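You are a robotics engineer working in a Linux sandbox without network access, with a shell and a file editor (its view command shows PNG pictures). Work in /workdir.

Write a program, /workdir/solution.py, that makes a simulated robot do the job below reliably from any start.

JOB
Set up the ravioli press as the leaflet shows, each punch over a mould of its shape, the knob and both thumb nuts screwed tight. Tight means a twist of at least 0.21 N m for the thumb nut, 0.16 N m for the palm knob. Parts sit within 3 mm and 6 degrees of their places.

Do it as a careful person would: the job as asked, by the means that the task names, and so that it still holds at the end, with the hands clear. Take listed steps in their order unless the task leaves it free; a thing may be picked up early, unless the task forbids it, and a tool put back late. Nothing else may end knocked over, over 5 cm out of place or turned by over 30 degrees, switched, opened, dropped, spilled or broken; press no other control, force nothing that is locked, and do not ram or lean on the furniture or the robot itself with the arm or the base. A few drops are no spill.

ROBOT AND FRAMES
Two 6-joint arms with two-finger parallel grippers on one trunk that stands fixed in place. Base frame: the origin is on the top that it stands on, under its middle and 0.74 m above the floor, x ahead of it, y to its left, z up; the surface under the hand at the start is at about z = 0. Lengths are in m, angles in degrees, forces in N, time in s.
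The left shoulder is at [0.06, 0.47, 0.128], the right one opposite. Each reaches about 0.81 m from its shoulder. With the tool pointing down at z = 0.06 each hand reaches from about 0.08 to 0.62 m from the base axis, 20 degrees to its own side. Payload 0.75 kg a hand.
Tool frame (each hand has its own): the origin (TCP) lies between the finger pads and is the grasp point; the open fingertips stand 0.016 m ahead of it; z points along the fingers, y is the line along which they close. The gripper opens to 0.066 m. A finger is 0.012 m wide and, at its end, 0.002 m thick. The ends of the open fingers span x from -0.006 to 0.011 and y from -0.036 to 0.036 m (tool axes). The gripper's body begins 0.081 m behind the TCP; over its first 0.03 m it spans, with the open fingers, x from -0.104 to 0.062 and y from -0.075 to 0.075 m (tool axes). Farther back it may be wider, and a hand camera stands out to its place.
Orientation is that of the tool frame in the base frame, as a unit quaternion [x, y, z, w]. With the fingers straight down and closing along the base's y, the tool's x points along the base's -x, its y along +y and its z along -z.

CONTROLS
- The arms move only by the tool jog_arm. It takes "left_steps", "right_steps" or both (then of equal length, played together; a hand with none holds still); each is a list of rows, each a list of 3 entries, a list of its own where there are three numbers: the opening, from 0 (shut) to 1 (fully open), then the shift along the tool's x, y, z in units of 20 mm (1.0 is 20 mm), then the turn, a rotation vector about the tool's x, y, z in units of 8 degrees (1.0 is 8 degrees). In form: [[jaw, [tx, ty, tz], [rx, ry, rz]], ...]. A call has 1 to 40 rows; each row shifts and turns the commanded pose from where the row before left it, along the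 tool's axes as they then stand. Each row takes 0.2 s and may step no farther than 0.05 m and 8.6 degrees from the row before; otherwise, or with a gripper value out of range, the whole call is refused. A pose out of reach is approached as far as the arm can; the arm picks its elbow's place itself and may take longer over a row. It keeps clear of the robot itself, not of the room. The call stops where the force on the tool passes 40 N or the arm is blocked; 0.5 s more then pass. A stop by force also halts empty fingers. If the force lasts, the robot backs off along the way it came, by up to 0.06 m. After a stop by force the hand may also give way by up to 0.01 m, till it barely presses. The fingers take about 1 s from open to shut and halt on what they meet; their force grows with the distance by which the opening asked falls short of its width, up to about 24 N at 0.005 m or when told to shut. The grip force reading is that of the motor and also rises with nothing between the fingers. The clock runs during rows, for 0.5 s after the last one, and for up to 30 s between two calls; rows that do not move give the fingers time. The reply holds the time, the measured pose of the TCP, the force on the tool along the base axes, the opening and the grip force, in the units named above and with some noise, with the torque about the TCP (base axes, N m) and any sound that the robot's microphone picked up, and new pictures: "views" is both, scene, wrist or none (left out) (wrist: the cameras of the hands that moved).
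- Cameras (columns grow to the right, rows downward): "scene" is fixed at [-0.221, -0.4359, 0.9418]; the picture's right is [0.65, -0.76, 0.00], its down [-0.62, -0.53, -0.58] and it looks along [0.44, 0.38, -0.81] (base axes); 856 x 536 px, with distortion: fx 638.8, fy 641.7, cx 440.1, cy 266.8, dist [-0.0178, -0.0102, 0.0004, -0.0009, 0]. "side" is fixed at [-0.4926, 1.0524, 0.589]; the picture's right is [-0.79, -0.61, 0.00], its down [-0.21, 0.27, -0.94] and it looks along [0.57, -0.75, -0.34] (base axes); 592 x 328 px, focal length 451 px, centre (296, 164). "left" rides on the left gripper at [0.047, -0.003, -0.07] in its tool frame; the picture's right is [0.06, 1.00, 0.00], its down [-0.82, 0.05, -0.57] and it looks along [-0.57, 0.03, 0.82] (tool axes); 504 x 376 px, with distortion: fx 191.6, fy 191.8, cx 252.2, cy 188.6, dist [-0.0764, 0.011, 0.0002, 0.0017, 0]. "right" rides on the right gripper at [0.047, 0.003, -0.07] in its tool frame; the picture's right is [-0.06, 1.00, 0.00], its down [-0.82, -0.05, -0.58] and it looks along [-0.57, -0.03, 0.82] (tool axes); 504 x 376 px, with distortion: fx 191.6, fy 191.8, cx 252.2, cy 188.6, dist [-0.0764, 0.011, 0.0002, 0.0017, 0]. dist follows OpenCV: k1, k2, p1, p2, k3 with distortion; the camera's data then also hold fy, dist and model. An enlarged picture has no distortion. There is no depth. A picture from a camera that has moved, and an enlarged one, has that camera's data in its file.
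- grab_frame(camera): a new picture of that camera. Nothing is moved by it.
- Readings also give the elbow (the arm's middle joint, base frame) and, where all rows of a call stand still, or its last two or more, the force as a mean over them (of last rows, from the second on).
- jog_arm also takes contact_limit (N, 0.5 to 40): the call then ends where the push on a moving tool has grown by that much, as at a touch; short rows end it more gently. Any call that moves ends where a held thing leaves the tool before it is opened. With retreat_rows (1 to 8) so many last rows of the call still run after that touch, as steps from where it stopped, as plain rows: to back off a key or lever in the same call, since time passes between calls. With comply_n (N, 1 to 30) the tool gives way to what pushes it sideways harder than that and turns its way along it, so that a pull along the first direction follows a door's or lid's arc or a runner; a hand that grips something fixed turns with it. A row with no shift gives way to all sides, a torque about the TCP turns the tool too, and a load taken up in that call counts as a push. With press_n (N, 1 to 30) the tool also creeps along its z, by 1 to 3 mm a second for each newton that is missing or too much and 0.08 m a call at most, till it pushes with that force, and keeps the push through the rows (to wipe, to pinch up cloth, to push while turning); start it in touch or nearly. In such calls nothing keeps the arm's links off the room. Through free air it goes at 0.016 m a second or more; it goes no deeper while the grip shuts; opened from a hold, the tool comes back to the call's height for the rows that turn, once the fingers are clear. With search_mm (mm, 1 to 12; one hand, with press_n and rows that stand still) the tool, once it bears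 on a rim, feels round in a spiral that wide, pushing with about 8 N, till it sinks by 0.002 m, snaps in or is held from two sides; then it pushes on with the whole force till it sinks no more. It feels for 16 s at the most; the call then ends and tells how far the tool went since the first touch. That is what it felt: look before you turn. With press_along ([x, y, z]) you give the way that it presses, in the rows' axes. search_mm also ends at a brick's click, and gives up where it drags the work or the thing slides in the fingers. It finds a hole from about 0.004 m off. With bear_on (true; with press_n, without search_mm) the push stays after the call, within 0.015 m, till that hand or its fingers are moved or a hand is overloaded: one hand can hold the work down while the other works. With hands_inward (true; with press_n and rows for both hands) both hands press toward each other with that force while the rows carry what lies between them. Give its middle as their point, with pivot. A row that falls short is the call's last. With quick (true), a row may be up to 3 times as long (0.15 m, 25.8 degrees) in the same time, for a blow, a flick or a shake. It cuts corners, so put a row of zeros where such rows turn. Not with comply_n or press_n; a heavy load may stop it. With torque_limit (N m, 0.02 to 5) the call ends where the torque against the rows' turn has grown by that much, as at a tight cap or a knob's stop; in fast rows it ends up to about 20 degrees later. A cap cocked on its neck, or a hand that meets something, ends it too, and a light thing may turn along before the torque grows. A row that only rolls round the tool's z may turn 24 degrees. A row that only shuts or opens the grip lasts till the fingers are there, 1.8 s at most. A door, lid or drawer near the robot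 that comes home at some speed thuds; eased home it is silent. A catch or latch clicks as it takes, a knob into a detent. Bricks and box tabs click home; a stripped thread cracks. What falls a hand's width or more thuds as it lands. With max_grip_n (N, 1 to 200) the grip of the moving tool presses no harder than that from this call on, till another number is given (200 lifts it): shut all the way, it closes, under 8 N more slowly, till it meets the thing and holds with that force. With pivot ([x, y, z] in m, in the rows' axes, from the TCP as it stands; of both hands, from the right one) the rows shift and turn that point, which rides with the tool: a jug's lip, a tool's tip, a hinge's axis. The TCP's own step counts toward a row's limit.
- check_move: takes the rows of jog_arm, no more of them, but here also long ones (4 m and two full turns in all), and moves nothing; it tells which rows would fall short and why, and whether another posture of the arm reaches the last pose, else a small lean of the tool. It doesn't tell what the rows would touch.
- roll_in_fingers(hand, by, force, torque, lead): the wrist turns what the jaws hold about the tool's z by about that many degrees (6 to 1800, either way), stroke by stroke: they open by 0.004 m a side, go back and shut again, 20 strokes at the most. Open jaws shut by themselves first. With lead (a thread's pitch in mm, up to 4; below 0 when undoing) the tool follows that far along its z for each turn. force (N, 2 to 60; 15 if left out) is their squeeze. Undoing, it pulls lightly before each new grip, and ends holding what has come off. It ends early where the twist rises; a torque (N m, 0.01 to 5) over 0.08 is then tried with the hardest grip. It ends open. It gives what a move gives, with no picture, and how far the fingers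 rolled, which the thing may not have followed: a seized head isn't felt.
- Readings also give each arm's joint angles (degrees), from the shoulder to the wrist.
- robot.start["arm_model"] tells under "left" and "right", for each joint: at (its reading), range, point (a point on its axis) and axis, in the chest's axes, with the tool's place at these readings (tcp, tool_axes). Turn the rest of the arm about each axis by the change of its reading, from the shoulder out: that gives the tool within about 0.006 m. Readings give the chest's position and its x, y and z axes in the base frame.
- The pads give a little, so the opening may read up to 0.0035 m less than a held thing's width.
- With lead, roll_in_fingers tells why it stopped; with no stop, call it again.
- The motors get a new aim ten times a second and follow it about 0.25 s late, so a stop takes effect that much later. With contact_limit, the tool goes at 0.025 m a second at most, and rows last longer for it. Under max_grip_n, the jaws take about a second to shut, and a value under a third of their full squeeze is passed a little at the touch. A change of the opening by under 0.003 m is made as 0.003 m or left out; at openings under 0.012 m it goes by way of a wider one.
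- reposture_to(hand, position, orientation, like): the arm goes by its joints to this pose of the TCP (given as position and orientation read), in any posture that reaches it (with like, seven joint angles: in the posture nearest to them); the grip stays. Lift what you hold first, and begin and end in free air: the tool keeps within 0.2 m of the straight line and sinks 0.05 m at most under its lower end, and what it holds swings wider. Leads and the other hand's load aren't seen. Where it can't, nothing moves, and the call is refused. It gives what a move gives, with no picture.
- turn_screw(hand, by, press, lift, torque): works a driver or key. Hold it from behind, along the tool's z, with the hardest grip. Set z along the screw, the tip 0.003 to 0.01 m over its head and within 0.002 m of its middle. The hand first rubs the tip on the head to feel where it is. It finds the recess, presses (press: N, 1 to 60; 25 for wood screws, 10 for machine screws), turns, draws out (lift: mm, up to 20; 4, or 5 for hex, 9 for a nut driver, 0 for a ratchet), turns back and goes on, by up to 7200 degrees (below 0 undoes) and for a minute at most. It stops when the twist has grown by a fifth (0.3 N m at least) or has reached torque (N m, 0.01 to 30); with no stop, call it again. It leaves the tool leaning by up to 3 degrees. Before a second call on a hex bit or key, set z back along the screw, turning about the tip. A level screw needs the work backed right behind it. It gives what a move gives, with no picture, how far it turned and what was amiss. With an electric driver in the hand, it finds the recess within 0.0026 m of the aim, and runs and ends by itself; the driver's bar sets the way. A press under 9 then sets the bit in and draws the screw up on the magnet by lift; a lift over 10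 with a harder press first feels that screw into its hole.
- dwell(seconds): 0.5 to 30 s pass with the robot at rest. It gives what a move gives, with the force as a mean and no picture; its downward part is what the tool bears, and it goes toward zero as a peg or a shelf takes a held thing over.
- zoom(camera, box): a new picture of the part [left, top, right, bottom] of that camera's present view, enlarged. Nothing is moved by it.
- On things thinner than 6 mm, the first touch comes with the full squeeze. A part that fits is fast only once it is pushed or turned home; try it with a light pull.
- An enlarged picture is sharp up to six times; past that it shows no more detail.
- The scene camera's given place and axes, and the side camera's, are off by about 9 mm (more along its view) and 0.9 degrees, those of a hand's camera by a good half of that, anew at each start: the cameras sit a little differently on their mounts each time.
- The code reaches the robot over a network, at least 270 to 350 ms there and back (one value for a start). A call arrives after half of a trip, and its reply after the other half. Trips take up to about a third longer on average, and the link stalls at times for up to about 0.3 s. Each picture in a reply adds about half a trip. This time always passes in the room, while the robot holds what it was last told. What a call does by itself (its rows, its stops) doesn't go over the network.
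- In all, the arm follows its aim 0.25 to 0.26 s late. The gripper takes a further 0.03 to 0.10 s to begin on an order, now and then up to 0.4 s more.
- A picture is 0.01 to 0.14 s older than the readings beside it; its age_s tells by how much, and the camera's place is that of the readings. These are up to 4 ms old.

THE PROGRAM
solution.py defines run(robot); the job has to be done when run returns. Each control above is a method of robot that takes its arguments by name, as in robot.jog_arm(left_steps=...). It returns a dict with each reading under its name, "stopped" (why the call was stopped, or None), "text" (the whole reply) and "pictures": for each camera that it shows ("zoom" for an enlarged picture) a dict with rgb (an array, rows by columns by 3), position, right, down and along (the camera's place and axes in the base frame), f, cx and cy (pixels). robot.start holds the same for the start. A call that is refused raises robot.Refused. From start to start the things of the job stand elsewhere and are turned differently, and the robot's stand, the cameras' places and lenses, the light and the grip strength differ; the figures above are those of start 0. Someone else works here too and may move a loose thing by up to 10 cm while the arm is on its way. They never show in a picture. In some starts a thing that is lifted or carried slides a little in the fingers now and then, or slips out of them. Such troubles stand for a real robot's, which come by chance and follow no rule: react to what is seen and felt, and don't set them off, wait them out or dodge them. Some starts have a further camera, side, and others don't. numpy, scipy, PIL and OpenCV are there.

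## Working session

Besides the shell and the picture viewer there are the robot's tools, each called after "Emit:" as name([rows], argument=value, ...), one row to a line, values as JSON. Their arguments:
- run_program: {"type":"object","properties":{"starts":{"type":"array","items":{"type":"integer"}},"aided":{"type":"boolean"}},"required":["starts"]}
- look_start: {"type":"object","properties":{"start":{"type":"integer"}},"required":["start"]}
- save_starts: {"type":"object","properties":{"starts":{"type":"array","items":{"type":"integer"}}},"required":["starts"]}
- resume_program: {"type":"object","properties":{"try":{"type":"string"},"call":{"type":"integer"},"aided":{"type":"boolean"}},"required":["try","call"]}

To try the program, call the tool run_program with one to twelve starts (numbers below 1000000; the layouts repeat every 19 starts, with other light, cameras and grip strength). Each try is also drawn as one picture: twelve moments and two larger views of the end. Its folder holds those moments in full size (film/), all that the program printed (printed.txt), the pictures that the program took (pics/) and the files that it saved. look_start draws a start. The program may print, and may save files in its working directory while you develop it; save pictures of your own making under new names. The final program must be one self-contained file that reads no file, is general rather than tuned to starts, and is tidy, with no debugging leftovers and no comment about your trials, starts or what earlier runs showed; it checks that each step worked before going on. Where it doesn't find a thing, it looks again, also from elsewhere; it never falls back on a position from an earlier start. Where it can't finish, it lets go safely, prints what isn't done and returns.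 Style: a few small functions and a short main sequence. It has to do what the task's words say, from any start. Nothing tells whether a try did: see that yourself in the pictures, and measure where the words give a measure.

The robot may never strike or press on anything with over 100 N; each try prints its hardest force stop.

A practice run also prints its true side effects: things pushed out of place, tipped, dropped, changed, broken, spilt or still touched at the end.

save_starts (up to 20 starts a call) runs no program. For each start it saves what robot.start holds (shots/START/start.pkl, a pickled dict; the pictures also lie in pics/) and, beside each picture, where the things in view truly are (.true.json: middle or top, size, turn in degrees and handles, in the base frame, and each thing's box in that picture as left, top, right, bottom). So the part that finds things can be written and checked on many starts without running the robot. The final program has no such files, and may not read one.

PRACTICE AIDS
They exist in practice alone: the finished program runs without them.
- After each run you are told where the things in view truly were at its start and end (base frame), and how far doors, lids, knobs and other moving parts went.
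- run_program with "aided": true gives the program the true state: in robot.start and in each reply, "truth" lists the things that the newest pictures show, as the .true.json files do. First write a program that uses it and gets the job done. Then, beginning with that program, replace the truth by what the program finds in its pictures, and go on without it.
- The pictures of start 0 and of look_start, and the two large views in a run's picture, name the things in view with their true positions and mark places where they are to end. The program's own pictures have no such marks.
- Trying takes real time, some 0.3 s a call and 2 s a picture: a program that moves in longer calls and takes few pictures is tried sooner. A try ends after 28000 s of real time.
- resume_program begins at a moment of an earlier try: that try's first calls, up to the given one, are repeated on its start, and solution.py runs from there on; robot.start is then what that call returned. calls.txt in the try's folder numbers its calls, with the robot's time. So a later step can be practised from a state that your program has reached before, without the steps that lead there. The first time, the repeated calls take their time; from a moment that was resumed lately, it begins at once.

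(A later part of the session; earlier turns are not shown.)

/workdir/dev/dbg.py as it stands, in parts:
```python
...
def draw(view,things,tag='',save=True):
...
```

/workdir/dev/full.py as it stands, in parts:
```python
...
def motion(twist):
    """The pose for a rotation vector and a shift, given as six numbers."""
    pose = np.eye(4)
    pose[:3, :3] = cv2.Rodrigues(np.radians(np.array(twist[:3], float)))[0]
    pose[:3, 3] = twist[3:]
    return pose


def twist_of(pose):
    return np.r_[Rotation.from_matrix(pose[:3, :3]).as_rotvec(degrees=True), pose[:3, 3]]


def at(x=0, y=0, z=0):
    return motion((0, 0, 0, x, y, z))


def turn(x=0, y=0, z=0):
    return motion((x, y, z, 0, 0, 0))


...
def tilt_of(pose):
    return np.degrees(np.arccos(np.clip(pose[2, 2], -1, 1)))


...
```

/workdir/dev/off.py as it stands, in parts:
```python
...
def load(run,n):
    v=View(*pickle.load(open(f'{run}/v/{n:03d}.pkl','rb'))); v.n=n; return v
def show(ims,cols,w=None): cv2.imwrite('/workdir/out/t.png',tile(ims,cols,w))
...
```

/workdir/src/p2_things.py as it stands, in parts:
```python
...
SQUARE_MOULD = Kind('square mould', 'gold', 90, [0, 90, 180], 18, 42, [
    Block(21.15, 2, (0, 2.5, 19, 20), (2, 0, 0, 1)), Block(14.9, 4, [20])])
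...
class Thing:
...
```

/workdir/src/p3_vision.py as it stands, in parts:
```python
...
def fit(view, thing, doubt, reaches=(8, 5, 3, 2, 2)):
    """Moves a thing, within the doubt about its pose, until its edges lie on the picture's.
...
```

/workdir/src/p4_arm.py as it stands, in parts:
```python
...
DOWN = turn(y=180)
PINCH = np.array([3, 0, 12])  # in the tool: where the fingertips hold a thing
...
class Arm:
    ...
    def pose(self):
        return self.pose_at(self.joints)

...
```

```bash
cd /workdir && cat dev/dbg.py dev/build.py dev/off.py dev/tile.py dev/truth.py; ls runs | tail -30; tail -60 runs/013_start69/log.txt | cut -c1-220
```

```text
import pickle, cv2, numpy as np, os, time
np.set_printoptions(suppress=True,linewidth=200,precision=2)
N=[0]; T0=time.time(); CALLS=[0]; ON=[True]; LAST={}
def fmt(a):
    if isinstance(a,(float,np.floating)): return '%.2f'%a
    return str(a)
def log(*a):
    if ON[0]: open('log.txt','a').write('[%d %ds] '%(CALLS[0],time.time()-T0)+' '.join(fmt(x) for x in a)+'\n')
def keep(view):
    N[0]+=1; view.n=N[0]
    if ON[0]:
        os.makedirs('v',exist_ok=True); pickle.dump(view.args,open('v/%03d.pkl'%N[0],'wb'))
def draw(view,things,tag='',save=True):
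    im=view.rgb[:,:,::-1].astype(np.uint8).copy()
    cs,_=cv2.findContours((view.blind>0).astype(np.uint8),cv2.RETR_LIST,cv2.CHAIN_APPROX_SIMPLE); cv2.drawContours(im,cs,-1,(255,0,255),1)
    for t in things:
        P,_=t.edges(view.eye)
        U=view.project(P)
        for p in U:
            if abs(p).max()<5000: cv2.circle(im,tuple(((p-.5)*16).astype(int).tolist()),9,(0,255,0),-1,cv2.LINE_AA,4)
        p=np.clip(U.mean(0),10,(420,360)).astype(int); cv2.putText(im,''.join(w[:2] for w in t.kind.name.split())+' %.2f'%t.score,tuple(p.tolist()),0,.45,(255,255,0),1)
    if save and ON[0]:
        os.makedirs('d',exist_ok=True); cv2.imwrite('d/%03d_%s.jpg'%(view.n,tag),im)
    return im
class Spy:
    def __init__(s,r):
        s.r=r; s.start=r.start; s.Refused=r.Refused; cv2.setNumThreads(1)
        if s.start.get('clock',1)!=0: s.start={**pickle.load(open('/workdir/shots/0/start.pkl','rb')),'clock':1}
    def __getattr__(s,k):
        f=getattr(s.r,k)
        def g(**a):
            CALLS[0]+=1; r=f(**a); LAST.update(r)
            if r.get('stopped') or 'reach' in r['text'] or k=='roll_in_fingers': log('!!',k,r.get('stopped'),'|',r['text'].split('clock')[0][:400].replace('\n',' '))
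            return r
        return g
def save(bench):
    clock=LAST.get('clock'); pk=lambda L:[(t.kind.name,t.pose,t.score) for t in L]
    os.makedirs('s',exist_ok=True)
    pickle.dump(dict(run=os.getcwd(),clock=clock,calls=CALLS[0],n=N[0],press=bench.press.pose,loose=pk(bench.loose),fitted=pk(bench.fitted),
        arms=[{k:(v if k!='load' else v and pk([v])) for k,v in a.__dict__.items() if k not in('robot','reply')} for a in bench.arms]),open('s/%d.pkl'%CALLS[0],'wb'))
    log('SAVED',CALLS[0],clock,len(bench.fitted))
def restore(bench,G,f):
    d=pickle.load(open(f,'rb')); K={k.name:k for k in G.values() if isinstance(k,G['Kind'])}; un=lambda L:[G['Thing'](K[n],p,s) for n,p,s in L]
    bench.press=G['Thing'](K['press'],d['press']); bench.fixed=[bench.press,*G['fixtures'](bench.press)]; bench.loose=un(d['loose']); bench.fitted=un(d['fitted'])
    for a,x in zip(bench.arms,d['arms']):
        a.__dict__.update(x); a.load=a.load and un(a.load)[0]
    CALLS[0]=d['calls']; N[0]=d['n']
def resume(bench,G):
    if bench.arms[0].robot.start.get('clock',1)==0: return False
    restore(bench,G,open('/workdir/dev/resume.txt').read().strip()); return True
import glob,sys,re
src='\n\n'.join(open(f).read() for f in sorted(glob.glob('/workdir/src/p*.py')))
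open('/workdir/dev/full.py','w').write(src)
if len(sys.argv)>1 and sys.argv[1]=='final':
    src=''.join(l for l in src.splitlines(True) if not l.rstrip().endswith('#D'))
elif len(sys.argv)>1: src+='\n\n'+open(sys.argv[1]).read()
open('/workdir/solution.py','w').write(src); compile(src,'s','exec'); print(len(src.splitlines()),'lines')
import symtable,builtins
top=symtable.symtable(src,'s','exec'); known={s.get_name() for s in top.get_symbols() if s.is_assigned() or s.is_imported()}|set(dir(builtins)); used=set()
def walk(t):
    for s in t.get_symbols():
        if s.is_global() and s.is_referenced():
            used.add(s.get_name())
            if s.get_name() not in known: print('UNDEFINED',t.get_name(),s.get_name())
    for c in t.get_children(): walk(c)
walk(top)
if sys.argv[1:]==['final']: print('unused',known-used-set(dir(builtins)))
import sys; sys.path.insert(0,'/workdir/dev')
from full import *
import full, glob, pickle, time
from tile import tile
from truth import truth
dbg.ON[0]=False
def load(run,n):
    v=View(*pickle.load(open(f'{run}/v/{n:03d}.pkl','rb'))); v.n=n; return v
def show(ims,cols,w=None): cv2.imwrite('/workdir/out/t.png',tile(ims,cols,w))
def layout(run): return int(run.split('start')[1])%19
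import sys, cv2, numpy as np
def tile(ims,cols,w=None):
    if w: ims=[cv2.resize(i,(w,int(i.shape[0]*w/i.shape[1])),interpolation=cv2.INTER_AREA if w<i.shape[1] else cv2.INTER_CUBIC) for i in ims]
    H=max(i.shape[0] for i in ims); W=max(i.shape[1] for i in ims)
    rows=-(-len(ims)//cols); out=np.zeros((rows*H,cols*W,3),np.uint8)
    for k,i in enumerate(ims): out[k//cols*H:k//cols*H+i.shape[0],k%cols*W:k%cols*W+i.shape[1]]=i
    return out
if __name__=='__main__':
    cols=int(sys.argv[1]); w=int(sys.argv[2]); ims=[]
    for f in sys.argv[3:]:
        i=cv2.imread(f); cv2.putText(i,f.split('/')[-1][:-4],(4,i.shape[0]-6),0,.55,(0,255,255),1); ims.append(i)
    cv2.imwrite('/workdir/out/t.png',tile(ims,cols,w))
import glob,json
def truth(s):
    T={}
    for f in glob.glob(f'/workdir/shots/{s}/pics/*.true.json'):
        for t in json.load(open(f))['things']: T[(t['name'],tuple(t['centre']))]=t
    return list(T.values())
002_start0
003_start0
005_start0
005_start12
005_start3
006_start12
007_start0
007_start5
008_start0
009_start1
010_start57
010_start58
010_start60
010_start61
010_start63
010_start65
010_start68
010_start69
010_start74
010_start75
011_start57
011_start75
012_start57
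012_start75
013_start69
[251 336s]   lower 6 [-0.44 -0.69 -0.31  0.98 -1.3   6.96] [11.6, 19.4, -2.4]
[252 337s]   lower -2 [-0.27 -0.85 -0.28  1.48 -1.26  6.23] [-11.5, -14.3, 3.7]
[254 339s]   load 0.41 [ 1.09 -0.31  2.41 -1.09  0.02  0.74] 41.40
[254 339s]    settle 0 [ 3.13 -4.08  2.85] [-0.69  0.7   2.27] [-0.02 -3.1  -0.39  0.93 -0.11 -0.27] 1
[255 340s]    settle 1 [ 2.54 -0.81  2.99] [-0.6   0.1  -0.23] [ 0.14 -3.07  0.25  0.92 -0.51 -0.34] 1
[256 342s]    settle 2 [ 1.41 -0.71  0.3 ] [-0.59  0.09 -0.04] [ 0.16 -3.03  0.07  1.07 -0.33 -0.29] 1
[256 342s]    settle 0 [ 1.41 -0.71  6.3 ] [-0.59  0.09 -0.04] [ 0.16 -3.03  0.07  1.07 -0.33 -0.29] 1
[257 343s]    settle 1 [ 0.17 -0.04  1.68] [-0.35 -0.    0.17] [ 0.11 -2.91  0.18  1.21 -0.48 -0.19] 1
[258 344s]    settle 2 [0.49 0.46 1.44] [-0.01  0.05 -0.21] [ 0.14 -2.76  0.1   1.16 -0.27 -0.4 ] 1
[259 346s]    settle 3 [0.37 0.57 1.53] [ 0.15 -0.16  0.27] [ 0.13 -2.56 -0.01  1.15 -0.09 -0.03] 1
[260 347s]    settle 4 [0.39 0.41 1.41] [ 0.24 -0.02 -0.19] [ 0.17 -2.47  0.1   1.08 -0.15 -0.27] 1
[261 348s]    settle 5 [ 0.5  -0.58  1.05] [ 0.08 -0.2  -0.05] [ 0.18 -2.32  0.02  1.25 -0.21 -0.29] 1
[262 349s]    settle 6 [ 0.93 -0.13  0.73] [ 0.16 -0.1  -0.2 ] [ 0.24 -2.47  0.47  1.26 -0.56 -0.45] 1
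[263 351s]    settle 7 [ 0.99 -0.68  0.65] [ 0.08 -0.18 -0.21] [ 0.28 -2.38  0.29  1.4  -0.46 -0.58] 1
[264 352s]    settle 8 [1.43 0.14 0.33] [ 0.4  -0.35 -0.04] [ 0.34 -2.28  0.15  1.44 -0.11 -0.46] 1
[265 353s]    settle 9 [1.4  0.24 0.31] [ 0.56 -0.36  0.13] [ 0.43 -2.17  0.    1.36  0.17 -0.17] 1
[267 356s]   lower 6 [-0.52 -0.58  0.23 -0.07 -0.61 11.03] [7.9, 8.7, -1.4]
[269 358s]   load 0.47 [ 1.92  0.57  0.23 -0.31  0.58  0.72] 41.40
[269 358s]    settle 0 [-0.73 -4.72  4.59] [-1.63  1.48 -0.01] [ 0.03 -2.86 -0.51  1.01 -0.3  -0.35] 1
[270 359s]    settle 1 [ 2.38 -0.12  2.39] [-0.71  0.17 -0.16] [ 0.13 -2.89  0.15  0.96 -0.47 -0.35] 1
[271 360s]    settle 2 [-0.04  0.73  0.6 ] [-0.79  0.22  0.02] [-0.03 -2.94  0.19  1.13 -0.38 -0.46] 1
[271 360s]    settle 0 [-0.04  0.73  6.6 ] [-0.79  0.22  0.02] [-0.03 -2.94  0.19  1.13 -0.38 -0.46] 1
[272 362s]    settle 1 [-1.1   0.18  0.56] [-0.71  0.49 -0.05] [-0.11 -2.96  0.33  1.08 -0.63 -0.6 ] 1
[273 363s]    settle 2 [-1.2   0.53  0.41] [-0.46  0.57  0.07] [-0.11 -2.87  0.16  0.8  -0.45 -0.46] 1
[274 365s]    settle 3 [-0.53 -1.2  -2.2 ] [-0.87  0.32  0.12] [-0.14 -2.9  -0.12  1.04 -0.38 -0.42] 1
[275 366s]    settle 4 [-0.59 -1.06 -1.32] [-0.79  0.42 -0.04] [-0.15 -2.85 -0.34  1.04 -0.33 -0.5 ] 1
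[276 367s]    settle 5 [-0.78 -0.85 -1.32] [-0.78  0.39  0.2 ] [-0.17 -2.88 -0.42  1.04 -0.4  -0.31] 1
[277 368s]    settle 6 [-0.01 -0.44 -0.92] [-0.61  0.25  0.03] [-0.18 -2.82 -0.65  1.13 -0.14 -0.33] 1
[278 369s]    settle 7 [0.56 0.89 3.04] [-0.37  0.36 -0.31] [-0.15 -2.86  0.06  1.06 -0.65 -0.67] 1
[279 370s]    settle 8 [1.76 1.16 3.03] [-0.14  0.08  0.17] [-0.05 -2.78  0.21  1.   -0.48 -0.27] 1
[280 371s]    settle 9 [-0.01 -0.79 -2.24] [-0.52  0.37 -0.26] [-0.04 -2.76 -0.35  1.01 -0.1  -0.54] 1
[282 374s]   lower 6 [ 0.21 -0.12 -0.04  0.24 -0.52  9.7 ] [9.8, 16.8, 0.2]
[283 375s]   lower -2 [-0.39 -1.3  -0.09  1.91 -0.76  9.54] [3.9, 7.2, 1.6]
[285 377s]   load 0.48 [-0.07  0.22 -0.15 -0.2   0.    0.15] 41.40
[285 377s]    settle 0 [ 2.79 -6.29  6.88] [-1.03 -0.69 -0.45] [-0.06 -2.6  -0.48  1.08 -0.27 -0.54] 1
[286 378s]    settle 1 [ 1.52 -0.6  -2.07] [ 0.64 -0.64  0.2 ] [ 0.06 -2.73 -0.49  0.89  0.1  -0.06] 1
[286 378s]    settle 0 [ 1.52 -0.6   3.93] [ 0.64 -0.64  0.2 ] [ 0.06 -2.73 -0.49  0.89  0.1  -0.06] 1
[287 379s]    settle 1 [1.48 0.06 1.53] [ 0.91 -0.64 -0.42] [ 0.1  -2.71 -0.23  1.08 -0.03 -0.51] 1
[288 381s]    settle 2 [ 0.04 -1.63 -0.62] [-0.19 -0.15  0.07] [ 0.09 -0.25 -0.87  1.23  0.22 -0.33] 0
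[289 382s]    settle 3 [-0.03 -0.77 -1.13] [-0.09 -0.06 -0.  ] [ 0.09 -0.42 -0.54  1.28 -0.14 -0.4 ] 0
[290 383s]    settle 4 [-0.18 -0.53 -1.06] [-0.03 -0.03  0.5 ] [ 0.13 -0.46 -0.7   1.15 -0.05  0.19] 0
[291 384s]    settle 5 [ 0.25 -0.19  0.13] [ 0.08  0.16 -0.47] [ 0.18 -0.46 -0.64  1.11 -0.09 -0.4 ] 0
[292 386s]   lower 6 [-0.27 -0.65 -0.03  3.25 -0.74  9.42] [6.6, 9.8, 8.9]
[293 387s]   lower -2 [-0.44 -1.58 -0.3   4.74 -1.46  7.95] [3.2, 3.4, 10.0]
[295 389s]   load 0.45 [ 1.12 -0.5   0.13 -0.26  0.41  1.1 ] 41.40
[295 389s]    settle 0 [ 1.76 -2.05  3.63] [-0.5   0.83  0.08] [ 0.07 -3.07 -0.37  0.79 -0.27 -0.11] 1
[296 391s]    settle 1 [ 2.59 -0.16  2.33] [-0.31 -0.19 -0.14] [ 0.14 -2.97 -0.05  0.91 -0.18 -0.18] 1
[297 392s]    settle 2 [1.01 0.1  0.31] [-0.21 -0.1  -0.18] [ 0.1  -2.85 -0.3   1.05  0.16 -0.36] 1
[297 392s]    settle 0 [1.01 0.1  6.31] [-0.21 -0.1  -0.18] [ 0.1  -2.85 -0.3   1.05  0.16 -0.36] 1
[298 394s]    settle 1 [0.03 0.88 3.52] [0.1  0.22 0.07] [ 0.17 -2.93  0.55  0.77 -0.66 -0.22] 1
[299 395s]    settle 2 [0.88 0.51 1.97] [ 0.11 -0.08 -0.12] [ 0.18 -2.86  0.49  0.89 -0.48 -0.35] 1
[300 397s]    settle 3 [ 0.79 -1.03 -0.82] [ 0.02 -0.19  0.23] [ 0.26 -2.67 -0.08  0.94 -0.05  0.02] 1
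[301 398s]    settle 4 [ 1.07 -1.03 -0.91] [ 0.05 -0.12 -0.42] [ 0.31 -2.68 -0.06  1.09 -0.09 -0.46] 1
[302 400s]    settle 5 [ 0.93 -1.13 -0.49] [-0.13 -0.18  0.05] [ 0.34 -2.77  0.1   1.26 -0.36 -0.3 ] 1
[303 401s]    settle 6 [ 0.86 -1.08 -0.42] [-0.05 -0.1   0.06] [ 0.42 -2.75 -0.04  1.26 -0.31 -0.16] 1
[304 403s]    settle 7 [ 0.98 -1.02 -0.41] [ 0.05 -0.15 -0.18] [ 0.48 -2.65 -0.27  1.37 -0.13 -0.32] 1
[305 404s]    settle 8 [ 0.67 -0.33  0.16] [ 0.21 -0.17 -0.01] [ 0.52 -2.61 -0.23  1.36 -0.14 -0.24] 1
[306 406s]    settle 9 [0.72 0.11 0.34] [ 0.28 -0.08  0.  ] [ 0.59 -2.68 -0.03  1.25 -0.26 -0.15] 1
[308 409s]   lower 6 [-0.45 -0.88 -0.02 -0.54 -0.49  9.12] [13.0, 16.9, 0.4]
[309 411s]   lower -2 [-0.35 -0.96 -0.17  0.41 -0.22  8.21] [-7.3, -17.6, 4.0]
```

```bash
cd /workdir && grep -v settle runs/013_start69/log.txt | cut -c1-200 | sed -n 30,140p; ls runs/013_start69/d | tail -30
```

```text
[29 43s]  travel right 60 [  69.6  -143.16  273.29] [87.48  5.72 76.79  2.92 96.07 86.03]
[31 45s]  travel right 60 [ 109.6  -293.16  273.29] [ 73.38 -21.    99.72   2.92  99.86  71.92]
[33 46s]  travel right 60 [ 259.6  -423.16  273.29] [ 12.23 -16.85  96.99   2.92  98.45  10.78]
[35 48s]  travel right 60 [ 249.6  -143.16  273.29] [59.02 15.75 64.89  2.92 97.94 57.56]
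[37 50s]  travel right 60 [ 419.6  -153.16  273.29] [ 40.53  41.45  26.39   2.92 110.75  39.08]
[39 52s]  travel right 60 [ 429.6  -423.16  273.29] [ 6.36 14.84 66.04  2.92 97.7   4.9 ]
[41 55s]  travel right 60 [ 532.56 -370.85  267.76] [11.01 33.17 41.52  2.91 95.89  9.56]
[43 56s]  travel right 60 [ 300. -500.  280.] [-8.03 -9.76 90.32  2.92 98.02 -9.48]
[44 58s]  travel left 60 [ 66.69 142.86 273.92] [-89.34   5.48  76.69   1.81  96.46 -88.83]
[46 61s]  travel left 60 [106.69 292.86 273.92] [-75.76 -21.38  99.75   1.81 100.26 -75.24]
[48 63s]  travel left 60 [256.69 422.86 273.92] [-13.73 -17.8   97.42   1.81  99.02 -13.22]
[50 64s]  travel left 60 [246.69 142.86 273.92] [-60.73  15.16  65.23   1.81  98.25 -60.21]
[52 67s]  travel left 60 [416.69 152.86 273.92] [-42.04  40.43  27.53   1.81 110.67 -41.53]
[54 68s]  travel left 60 [426.69 422.86 273.92] [-7.65 13.81 66.93  1.81 97.9  -7.14]
[56 71s]  travel left 60 [529.58 370.56 268.  ] [-12.32  31.95  42.99   1.83  95.7  -11.8 ]
[58 82s] found tray [ 313. -559.   13.] t3 0.78; carrier [160. 290.  13.] t0 0.79; top plate [527. 313.  18.] t1 0.84; square mould [ 275. -299.   10.] t1 0.86; square mould [ 203. -171.   10.] t0 0.8
[58 82s] SAVED 58 117.00 0
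[58 83s] plan round mould [154.45 -47.74   9.82] 6.83 ('right', np.float64(0.0))
[58 83s]  travel left 60 [300. 500. 280.] [  6.89 -10.23  90.56   1.81  98.3    7.4 ]
[59 89s]  travel right 60 [155.36 -44.79  64.81] [76.37 32.5  81.86  3.31 64.45 -0.27]
[61 92s]   measure 0.83 [-0.74  5.55  0.59] 0.17
[68 98s]   grip 42.90 [-0.07 -0.33 -0.05  0.32  0.09  0.99]
[69 99s]  travel right 120 [409.23 -64.8   73.01] [48.46 51.33 48.09  2.78 78.85 32.2 ]
[71 103s]   load 0.92 [ 0.16  0.07 -0.28 -0.31 -1.02  0.56] 42.50
[83 118s]   lower 6 [ 0.56 -1.1   0.03  2.06  1.36  9.92] [3.1, 3.7, 8.7]
[84 119s]   lower -2 [ 0.45 -0.98  0.02  2.01  1.3   9.84] [-14.8, -16.8, 8.3]
[86 122s]   load 0.95 [-0.02 -1.9  -0.23  0.41 -0.02  0.2 ] 42.50
[96 136s]   lower 6 [ 0.51 -0.66  0.46  0.6   0.27  7.09] [4.1, 3.8, 3.2]
[97 138s]   lower -2 [ 0.2  -0.2  -0.45  0.53  0.03  1.38] [-10.7, -12.3, 0.0]
[101 142s] SEAT round mould 0.86 [-0.09 -0.02 -0.06  0.61  0.33  1.34]
[101 142s] SAVED 101 201.60 1
[101 142s] plan round mould [234.68  -8.06   9.63] 7.21 ('right', np.float64(4.000000000000028))
[101 142s]  travel right 140 [235.1   -5.84  64.8 ] [68.55 40.92 68.06  2.79 65.87 -7.92]
[103 146s]   measure 0.82 [0.3  0.72 1.04] 0.10
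[110 152s]   grip 43.30 [ 0.05 -0.25 -0.19  0.7   0.13 -0.21]
[111 154s]  travel right 60 [407.58  -2.2   74.35] [52.41 61.44 29.24  3.35 83.67 -9.03]
[113 157s]   load 0.94 [ 0.24  0.01 -0.01 -0.07 -1.    0.76] 43.30
[118 163s]   lower 6 [0.22 0.01 0.09 0.56 0.11 6.39] [7.2, 9.8, 0.9]
[119 165s]   lower -2 [ 0.33 -0.3   0.15  0.88  0.11  1.43] [13.0, 16.2, 8.8]
[123 168s] SEAT round mould 0.80 [-0.34  0.05 -0.15  0.21  0.55  1.43]
[123 168s] SAVED 123 239.30 2
[123 169s] plan round mould [ 128.54 -254.62    9.79] 10.88 ('right', np.float64(16.0))
[123 169s]  travel right 60 [ 128.48 -255.13   65.14] [ 74.71 -14.37 138.51  -2.87  38.83  17.31]
[125 172s]   measure 0.84 [0.14 1.2  0.09] 0.38
[135 181s]   grip 42.50 [ 0.01  0.08  0.    0.12 -0.02  0.2 ]
[136 183s]  travel right 100 [406.88  58.12  74.14] [55.59 65.18 23.5   3.88 74.   -5.74]
[138 191s]   load 0.93 [ 0.36 -0.29 -0.16  0.17 -1.04  0.21] 42.50
[145 202s]   lower 6 [-0.03 -0.43 -0.21  1.41  0.26  9.41] [16.1, 24.2, -0.6]
[146 204s]   lower -2 [-0.06 -0.94  0.05  2.09  0.08  2.37] [16.2, 23.0, 0.1]
[150 207s] SEAT round mould 0.82 [-0.16  0.05 -0.03  0.32  1.51  1.68]
[150 207s] SAVED 150 287.90 3
[150 207s] plan square mould [ 275.09 -299.02    9.91] 6.95 ('right', np.float64(0.0))
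[150 207s]  travel right 120 [ 278.15 -298.71   64.89] [ 37.41   6.21 118.1    2.59  54.72  33.49]
[152 211s]   measure 0.83 [-1.14 -0.76  0.06] 0.34
[163 220s]   grip 41.40 [ 0.08  0.16  0.06 -0.32  0.14  0.64]
[164 221s]  travel right 160 [344.62 -61.9   73.36] [ 54.33  43.31  62.16   2.76  73.19 -36.8 ]
[166 226s]   load 0.91 [-0.1   0.32  0.06 -0.33 -1.08  0.24] 41.40
[174 236s]   lower 6 [-0.55 -0.84 -0.3   1.21 -1.16  7.05] [-4.1, -3.8, -1.3]
[175 237s]   lower -2 [-0.15 -0.42 -0.36  0.39 -0.75  1.42] [-9.8, -12.3, -0.6]
[179 241s] SEAT square mould 0.84 [-0.52  0.21 -0.22  0.06 -0.11  1.57]
[179 241s] SAVED 179 339.80 4
[179 241s] plan square mould [ 202.55 -170.97    9.86] 6.88 ('right', np.float64(0.0))
[179 241s]  travel right 120 [ 202.87 -167.99   64.86] [ 63.65  15.58 106.64   3.23  56.47 -23.77]
[181 244s]   measure 0.86 [-1.27  1.13  0.41] 0.40
[186 248s]   grip 41.40 [ 0.2  -0.87 -0.32  0.02  0.34  0.94]
[187 250s]  travel right 80 [344.81  -0.23  73.06] [ 57.84  54.56  42.22   3.2   80.95 -33.73]
[189 254s]   load 0.92 [ 0.04  0.09  0.33 -0.33 -1.    0.25] 41.40
[201 269s]   lower 6 [-0.53 -0.71 -0.15  0.98 -0.18  6.99] [2.8, 6.3, 0.6]
[202 271s]   lower -2 [-0.21 -0.21  0.1   0.64  0.15  1.87] [-8.8, -14.9, -2.9]
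[206 274s] SEAT square mould 0.85 [-0.55  0.28  0.09 -0.54 -0.07  1.66]
[206 274s] SAVED 206 384.80 5
[206 274s] plan square mould [ 552.13 -367.78    9.88] 8.67 ('right', np.float64(11.999999999999972))
[206 274s]  travel right 120 [ 552.55 -367.64   65.24] [10.97 37.35 74.77  2.72 54.47 -1.98]
[208 277s]   measure 0.89 [1.42 0.32 0.54] 0.13
[218 286s]   grip 41.40 [-0.13 -0.24 -0.31  0.39  0.41  0.15]
[219 288s]  travel right 140 [345.15  58.87  74.14] [ 58.78  60.02  32.72   9.34  75.37 -33.68]
[221 294s]   load 0.31 [-1.25 -5.03 -0.53  1.63 -1.08 -1.21] 41.40
[229 305s]   lower 6 [-0.07 -0.33 -0.18  1.39  0.02  8.46] [1.9, 6.2, 0.8]
[230 307s]   lower -2 [-0.25 -0.93 -0.47  2.74 -0.36  6.2 ] [6.8, 13.0, 11.6]
[232 309s]   load 0.43 [-0.65  2.35 -0.7   0.48 -0.77 -2.3 ] 41.40
[238 317s]   lower 6 [-0.11 -0.74  0.03  0.46  0.07  8.38] [10.6, 18.8, -3.7]
[239 319s]   lower -2 [-0.17 -0.83 -0.13  0.93 -0.05  7.59] [-8.0, -11.4, 4.9]
[241 321s]   load 0.39 [-0.03  0.72  0.23  0.61 -0.35 -1.98] 41.40
[245 328s]   lower 6 [-0.5  -1.    0.    0.64 -0.62  9.09] [11.1, 19.7, -2.3]
[246 329s]   lower -2 [-0.16 -0.67 -0.3   1.24 -0.58  6.91] [0.2, 2.0, 7.2]
[248 332s]   load 0.43 [-0.15  0.14  0.16  1.12 -0.45 -1.76] 41.40
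[251 336s]   lower 6 [-0.44 -0.69 -0.31  0.98 -1.3   6.96] [11.6, 19.4, -2.4]
[252 337s]   lower -2 [-0.27 -0.85 -0.28  1.48 -1.26  6.23] [-11.5, -14.3, 3.7]
[254 339s]   load 0.41 [ 1.09 -0.31  2.41 -1.09  0.02  0.74] 41.40
[267 356s]   lower 6 [-0.52 -0.58  0.23 -0.07 -0.61 11.03] [7.9, 8.7, -1.4]
[269 358s]   load 0.47 [ 1.92  0.57  0.23 -0.31  0.58  0.72] 41.40
[282 374s]   lower 6 [ 0.21 -0.12 -0.04  0.24 -0.52  9.7 ] [9.8, 16.8, 0.2]
[283 375s]   lower -2 [-0.39 -1.3  -0.09  1.91 -0.76  9.54] [3.9, 7.2, 1.6]
[285 377s]   load 0.48 [-0.07  0.22 -0.15 -0.2   0.    0.15] 41.40
[292 386s]   lower 6 [-0.27 -0.65 -0.03  3.25 -0.74  9.42] [6.6, 9.8, 8.9]
[293 387s]   lower -2 [-0.44 -1.58 -0.3   4.74 -1.46  7.95] [3.2, 3.4, 10.0]
[295 389s]   load 0.45 [ 1.12 -0.5   0.13 -0.26  0.41  1.1 ] 41.40
[308 409s]   lower 6 [-0.45 -0.88 -0.02 -0.54 -0.49  9.12] [13.0, 16.9, 0.4]
[309 411s]   lower -2 [-0.35 -0.96 -0.17  0.41 -0.22  8.21] [-7.3, -17.6, 4.0]
024_survey.jpg
025_survey.jpg
026_survey.jpg
027_survey.jpg
028_survey.jpg
029_measure.jpg
030_load.jpg
031_load.jpg
032_seat.jpg
033_measure.jpg
034_load.jpg
035_seat.jpg
036_measure.jpg
037_load.jpg
038_seat.jpg
039_measure.jpg
040_load.jpg
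041_seat.jpg
042_measure.jpg
043_load.jpg
044_seat.jpg
045_measure.jpg
046_load.jpg
047_load.jpg
048_load.jpg
049_load.jpg
050_load.jpg
051_load.jpg
052_load.jpg
053_load.jpg
```

```bash
cd /workdir && python dev/tile.py 3 504 runs/013_start69/d/04{3,4,5,6,7}_*.jpg runs/013_start69/d/053_load.jpg
```

```text
(no output)
```

View /workdir/out/t.png

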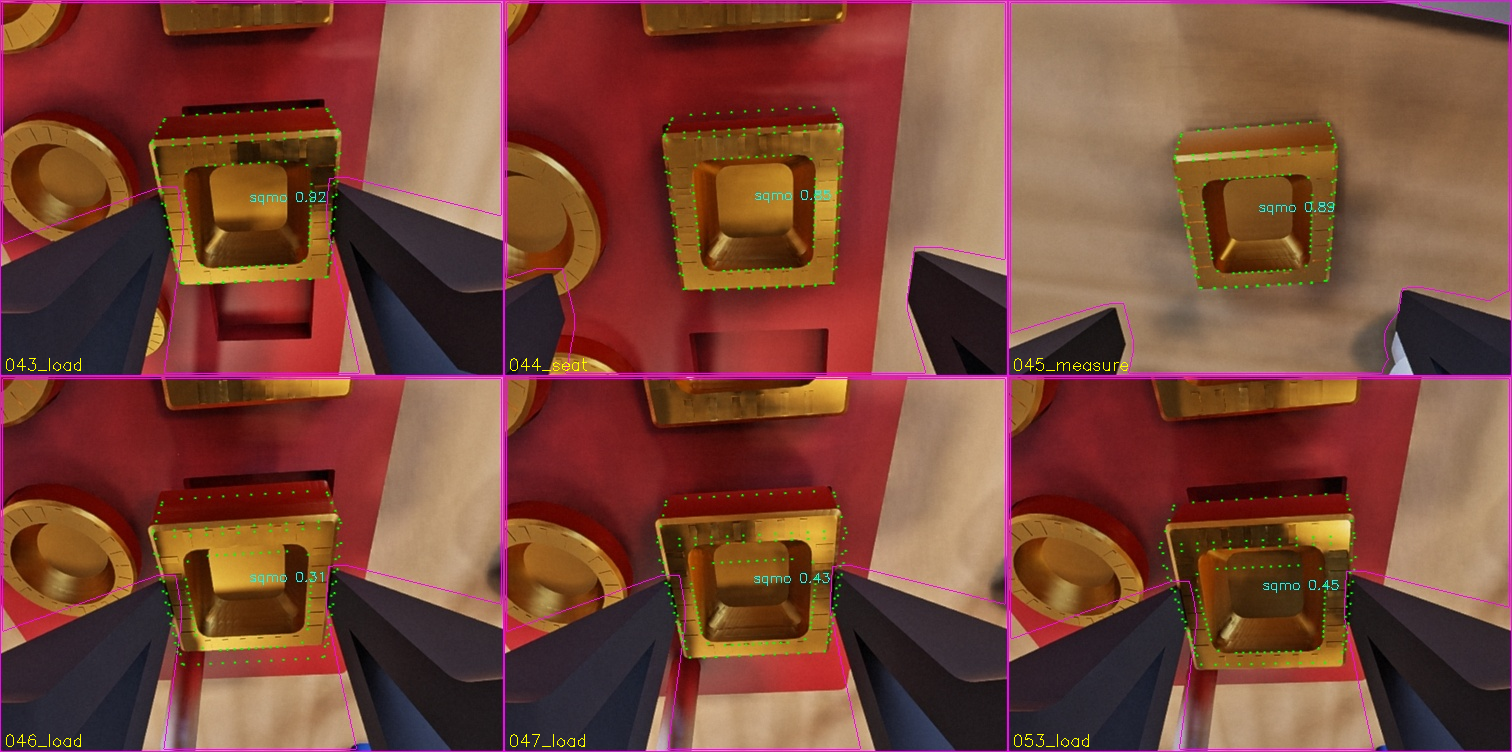

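```bash
cd /workdir && cat > /tmp/a.py <<'E'
import sys; sys.path.insert(0,'/workdir/dev')
from off import *
run='runs/013_start69'
d=pickle.load(open(run+'/s/206.pkl','rb')); A=d['arms'][1]
cam=A['mount']@motion(A['errors'][9:])
ims=[]
for n,lean in ((43,0),(46,12),(47,12),(53,12)):
    v=load(run,n); tool=v.pose@inv(cam)
    res=[]
    for s in (1,-1):
        grip=at(z=18)@turn(y=s*lean)@DOWN@at(*-PINCH)
        exp=Thing(SQUARE_MOULD,tool@inv(grip))
        if tilt_of(exp.pose)>8: continue
        for dz in (0,-2,-4,-6):
            for dx in (-3,0,3):
                st=Thing(SQUARE_MOULD,exp.pose@at(dx,0,dz))
                t=time.time(); f=fit(v,st,(3,3,3,3,3,3),(10,7,5,3,2,2))
                res.append((f.score,dx,dz,twist_of(inv(exp.pose@at(z=18))@f.pose@at(z=18)),f,time.time()-t))
        break
    res.sort(key=lambda r:-r[0])
    print(n)
    for r in res[:4]: print('  %.2f'%r[0],r[1],r[2],r[3],'%.3f'%r[5])
    ims.append(dbg.draw(v,[res[0][4]]))
show(ims,4,400)
E
python /tmp/a.py; head -c 600 runs/013_start69/calls.txt; ls runs/013_start69; sed -n 216,223p runs/013_start69/calls.txt | cut -c1-250
```

```text
43
  0.93 0 0 [ 0.22  0.95  0.02 -0.45 -1.04  1.24] 0.006
  0.92 3 0 [ 0.3   0.94  0.04 -0.45 -1.04  1.23] 0.006
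  0.92 0 -2 [ 0.27  0.94  0.03 -0.45 -1.04  1.23] 0.006
  0.92 3 -2 [ 0.3   0.94  0.04 -0.45 -1.04  1.21] 0.006
46
  0.89 0 -2 [-0.19 -0.87  0.16 -0.09 -1.1  -4.51] 0.006
  0.89 0 -4 [-0.19 -0.85  0.17 -0.08 -1.09 -4.54] 0.006
  0.89 0 -6 [-0.15 -0.86  0.19 -0.06 -1.08 -4.56] 0.006
  0.89 3 -6 [-0.11 -0.87  0.25 -0.04 -1.08 -4.59] 0.006
47
  0.97 -3 -2 [ 0.07 -8.35 -0.24 -0.05 -1.12 -4.28] 0.006
  0.96 0 -4 [ 0.08 -8.37 -0.22 -0.03 -1.12 -4.29] 0.006
  0.95 0 -2 [ 0.09 -8.35 -0.21 -0.03 -1.11 -4.3 ] 0.006
  0.94 -3 0 [ 0.11 -8.31 -0.22 -0.09 -1.12 -4.24] 0.006
53
  0.59 -3 -4 [ 3.07 -0.24  1.65 -1.82 -1.09 -4.09] 0.006
  0.59 0 -2 [ 2.6  -9.45  0.85  0.36 -1.15 -2.84] 0.006
  0.57 0 -6 [ 3.13 -0.28  1.68 -1.79 -1.09 -4.13] 0.006
  0.56 -3 -2 [ 3.05 -0.24  1.64 -1.83 -1.09 -4.08] 0.006
1 2.1 s jog_arm
2 2.4 s zoom
3 5.3 s jog_arm
4 5.7 s zoom
5 11.0 s jog_arm
6 11.3 s zoom
7 15.1 s jog_arm
8 15.4 s zoom
9 21.4 s jog_arm
10 21.7 s zoom
11 25.6 s jog_arm
12 25.9 s zoom
13 28.8 s jog_arm
14 29.1 s zoom
15 33.5 s jog_arm
16 37.7 s jog_arm
17 38.0 s zoom
18 41.4 s jog_arm
19 41.7 s zoom
20 47.2 s jog_arm
21 47.5 s zoom
22 51.7 s jog_arm
23 52.0 s zoom
24 58.3 s jog_arm
25 58.6 s zoom
26 62.5 s jog_arm
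27 62.8 s zoom
28 65.9 s jog_arm
29 66.2 s zoom
30 69.6 s jog_arm
31 69.9 s zoom
32 72.5 s jog_arm
33 72.8 s zoom
34 75.8 s jog_arm
35 76.1 s zoom
36 79.7 s jog_arm
37 80.0 s zoom
3calls.txt
d
film
film.png
log.txt
pics
printed.txt
s
solution.py
v
216 404.1 s jog_arm
217 405.7 s jog_arm
218 407.3 s jog_arm
219 409.7 s jog_arm
220 416.1 s jog_arm
221 416.4 s zoom
222 418.2 s jog_arm
223 419.8 s jog_arm
```

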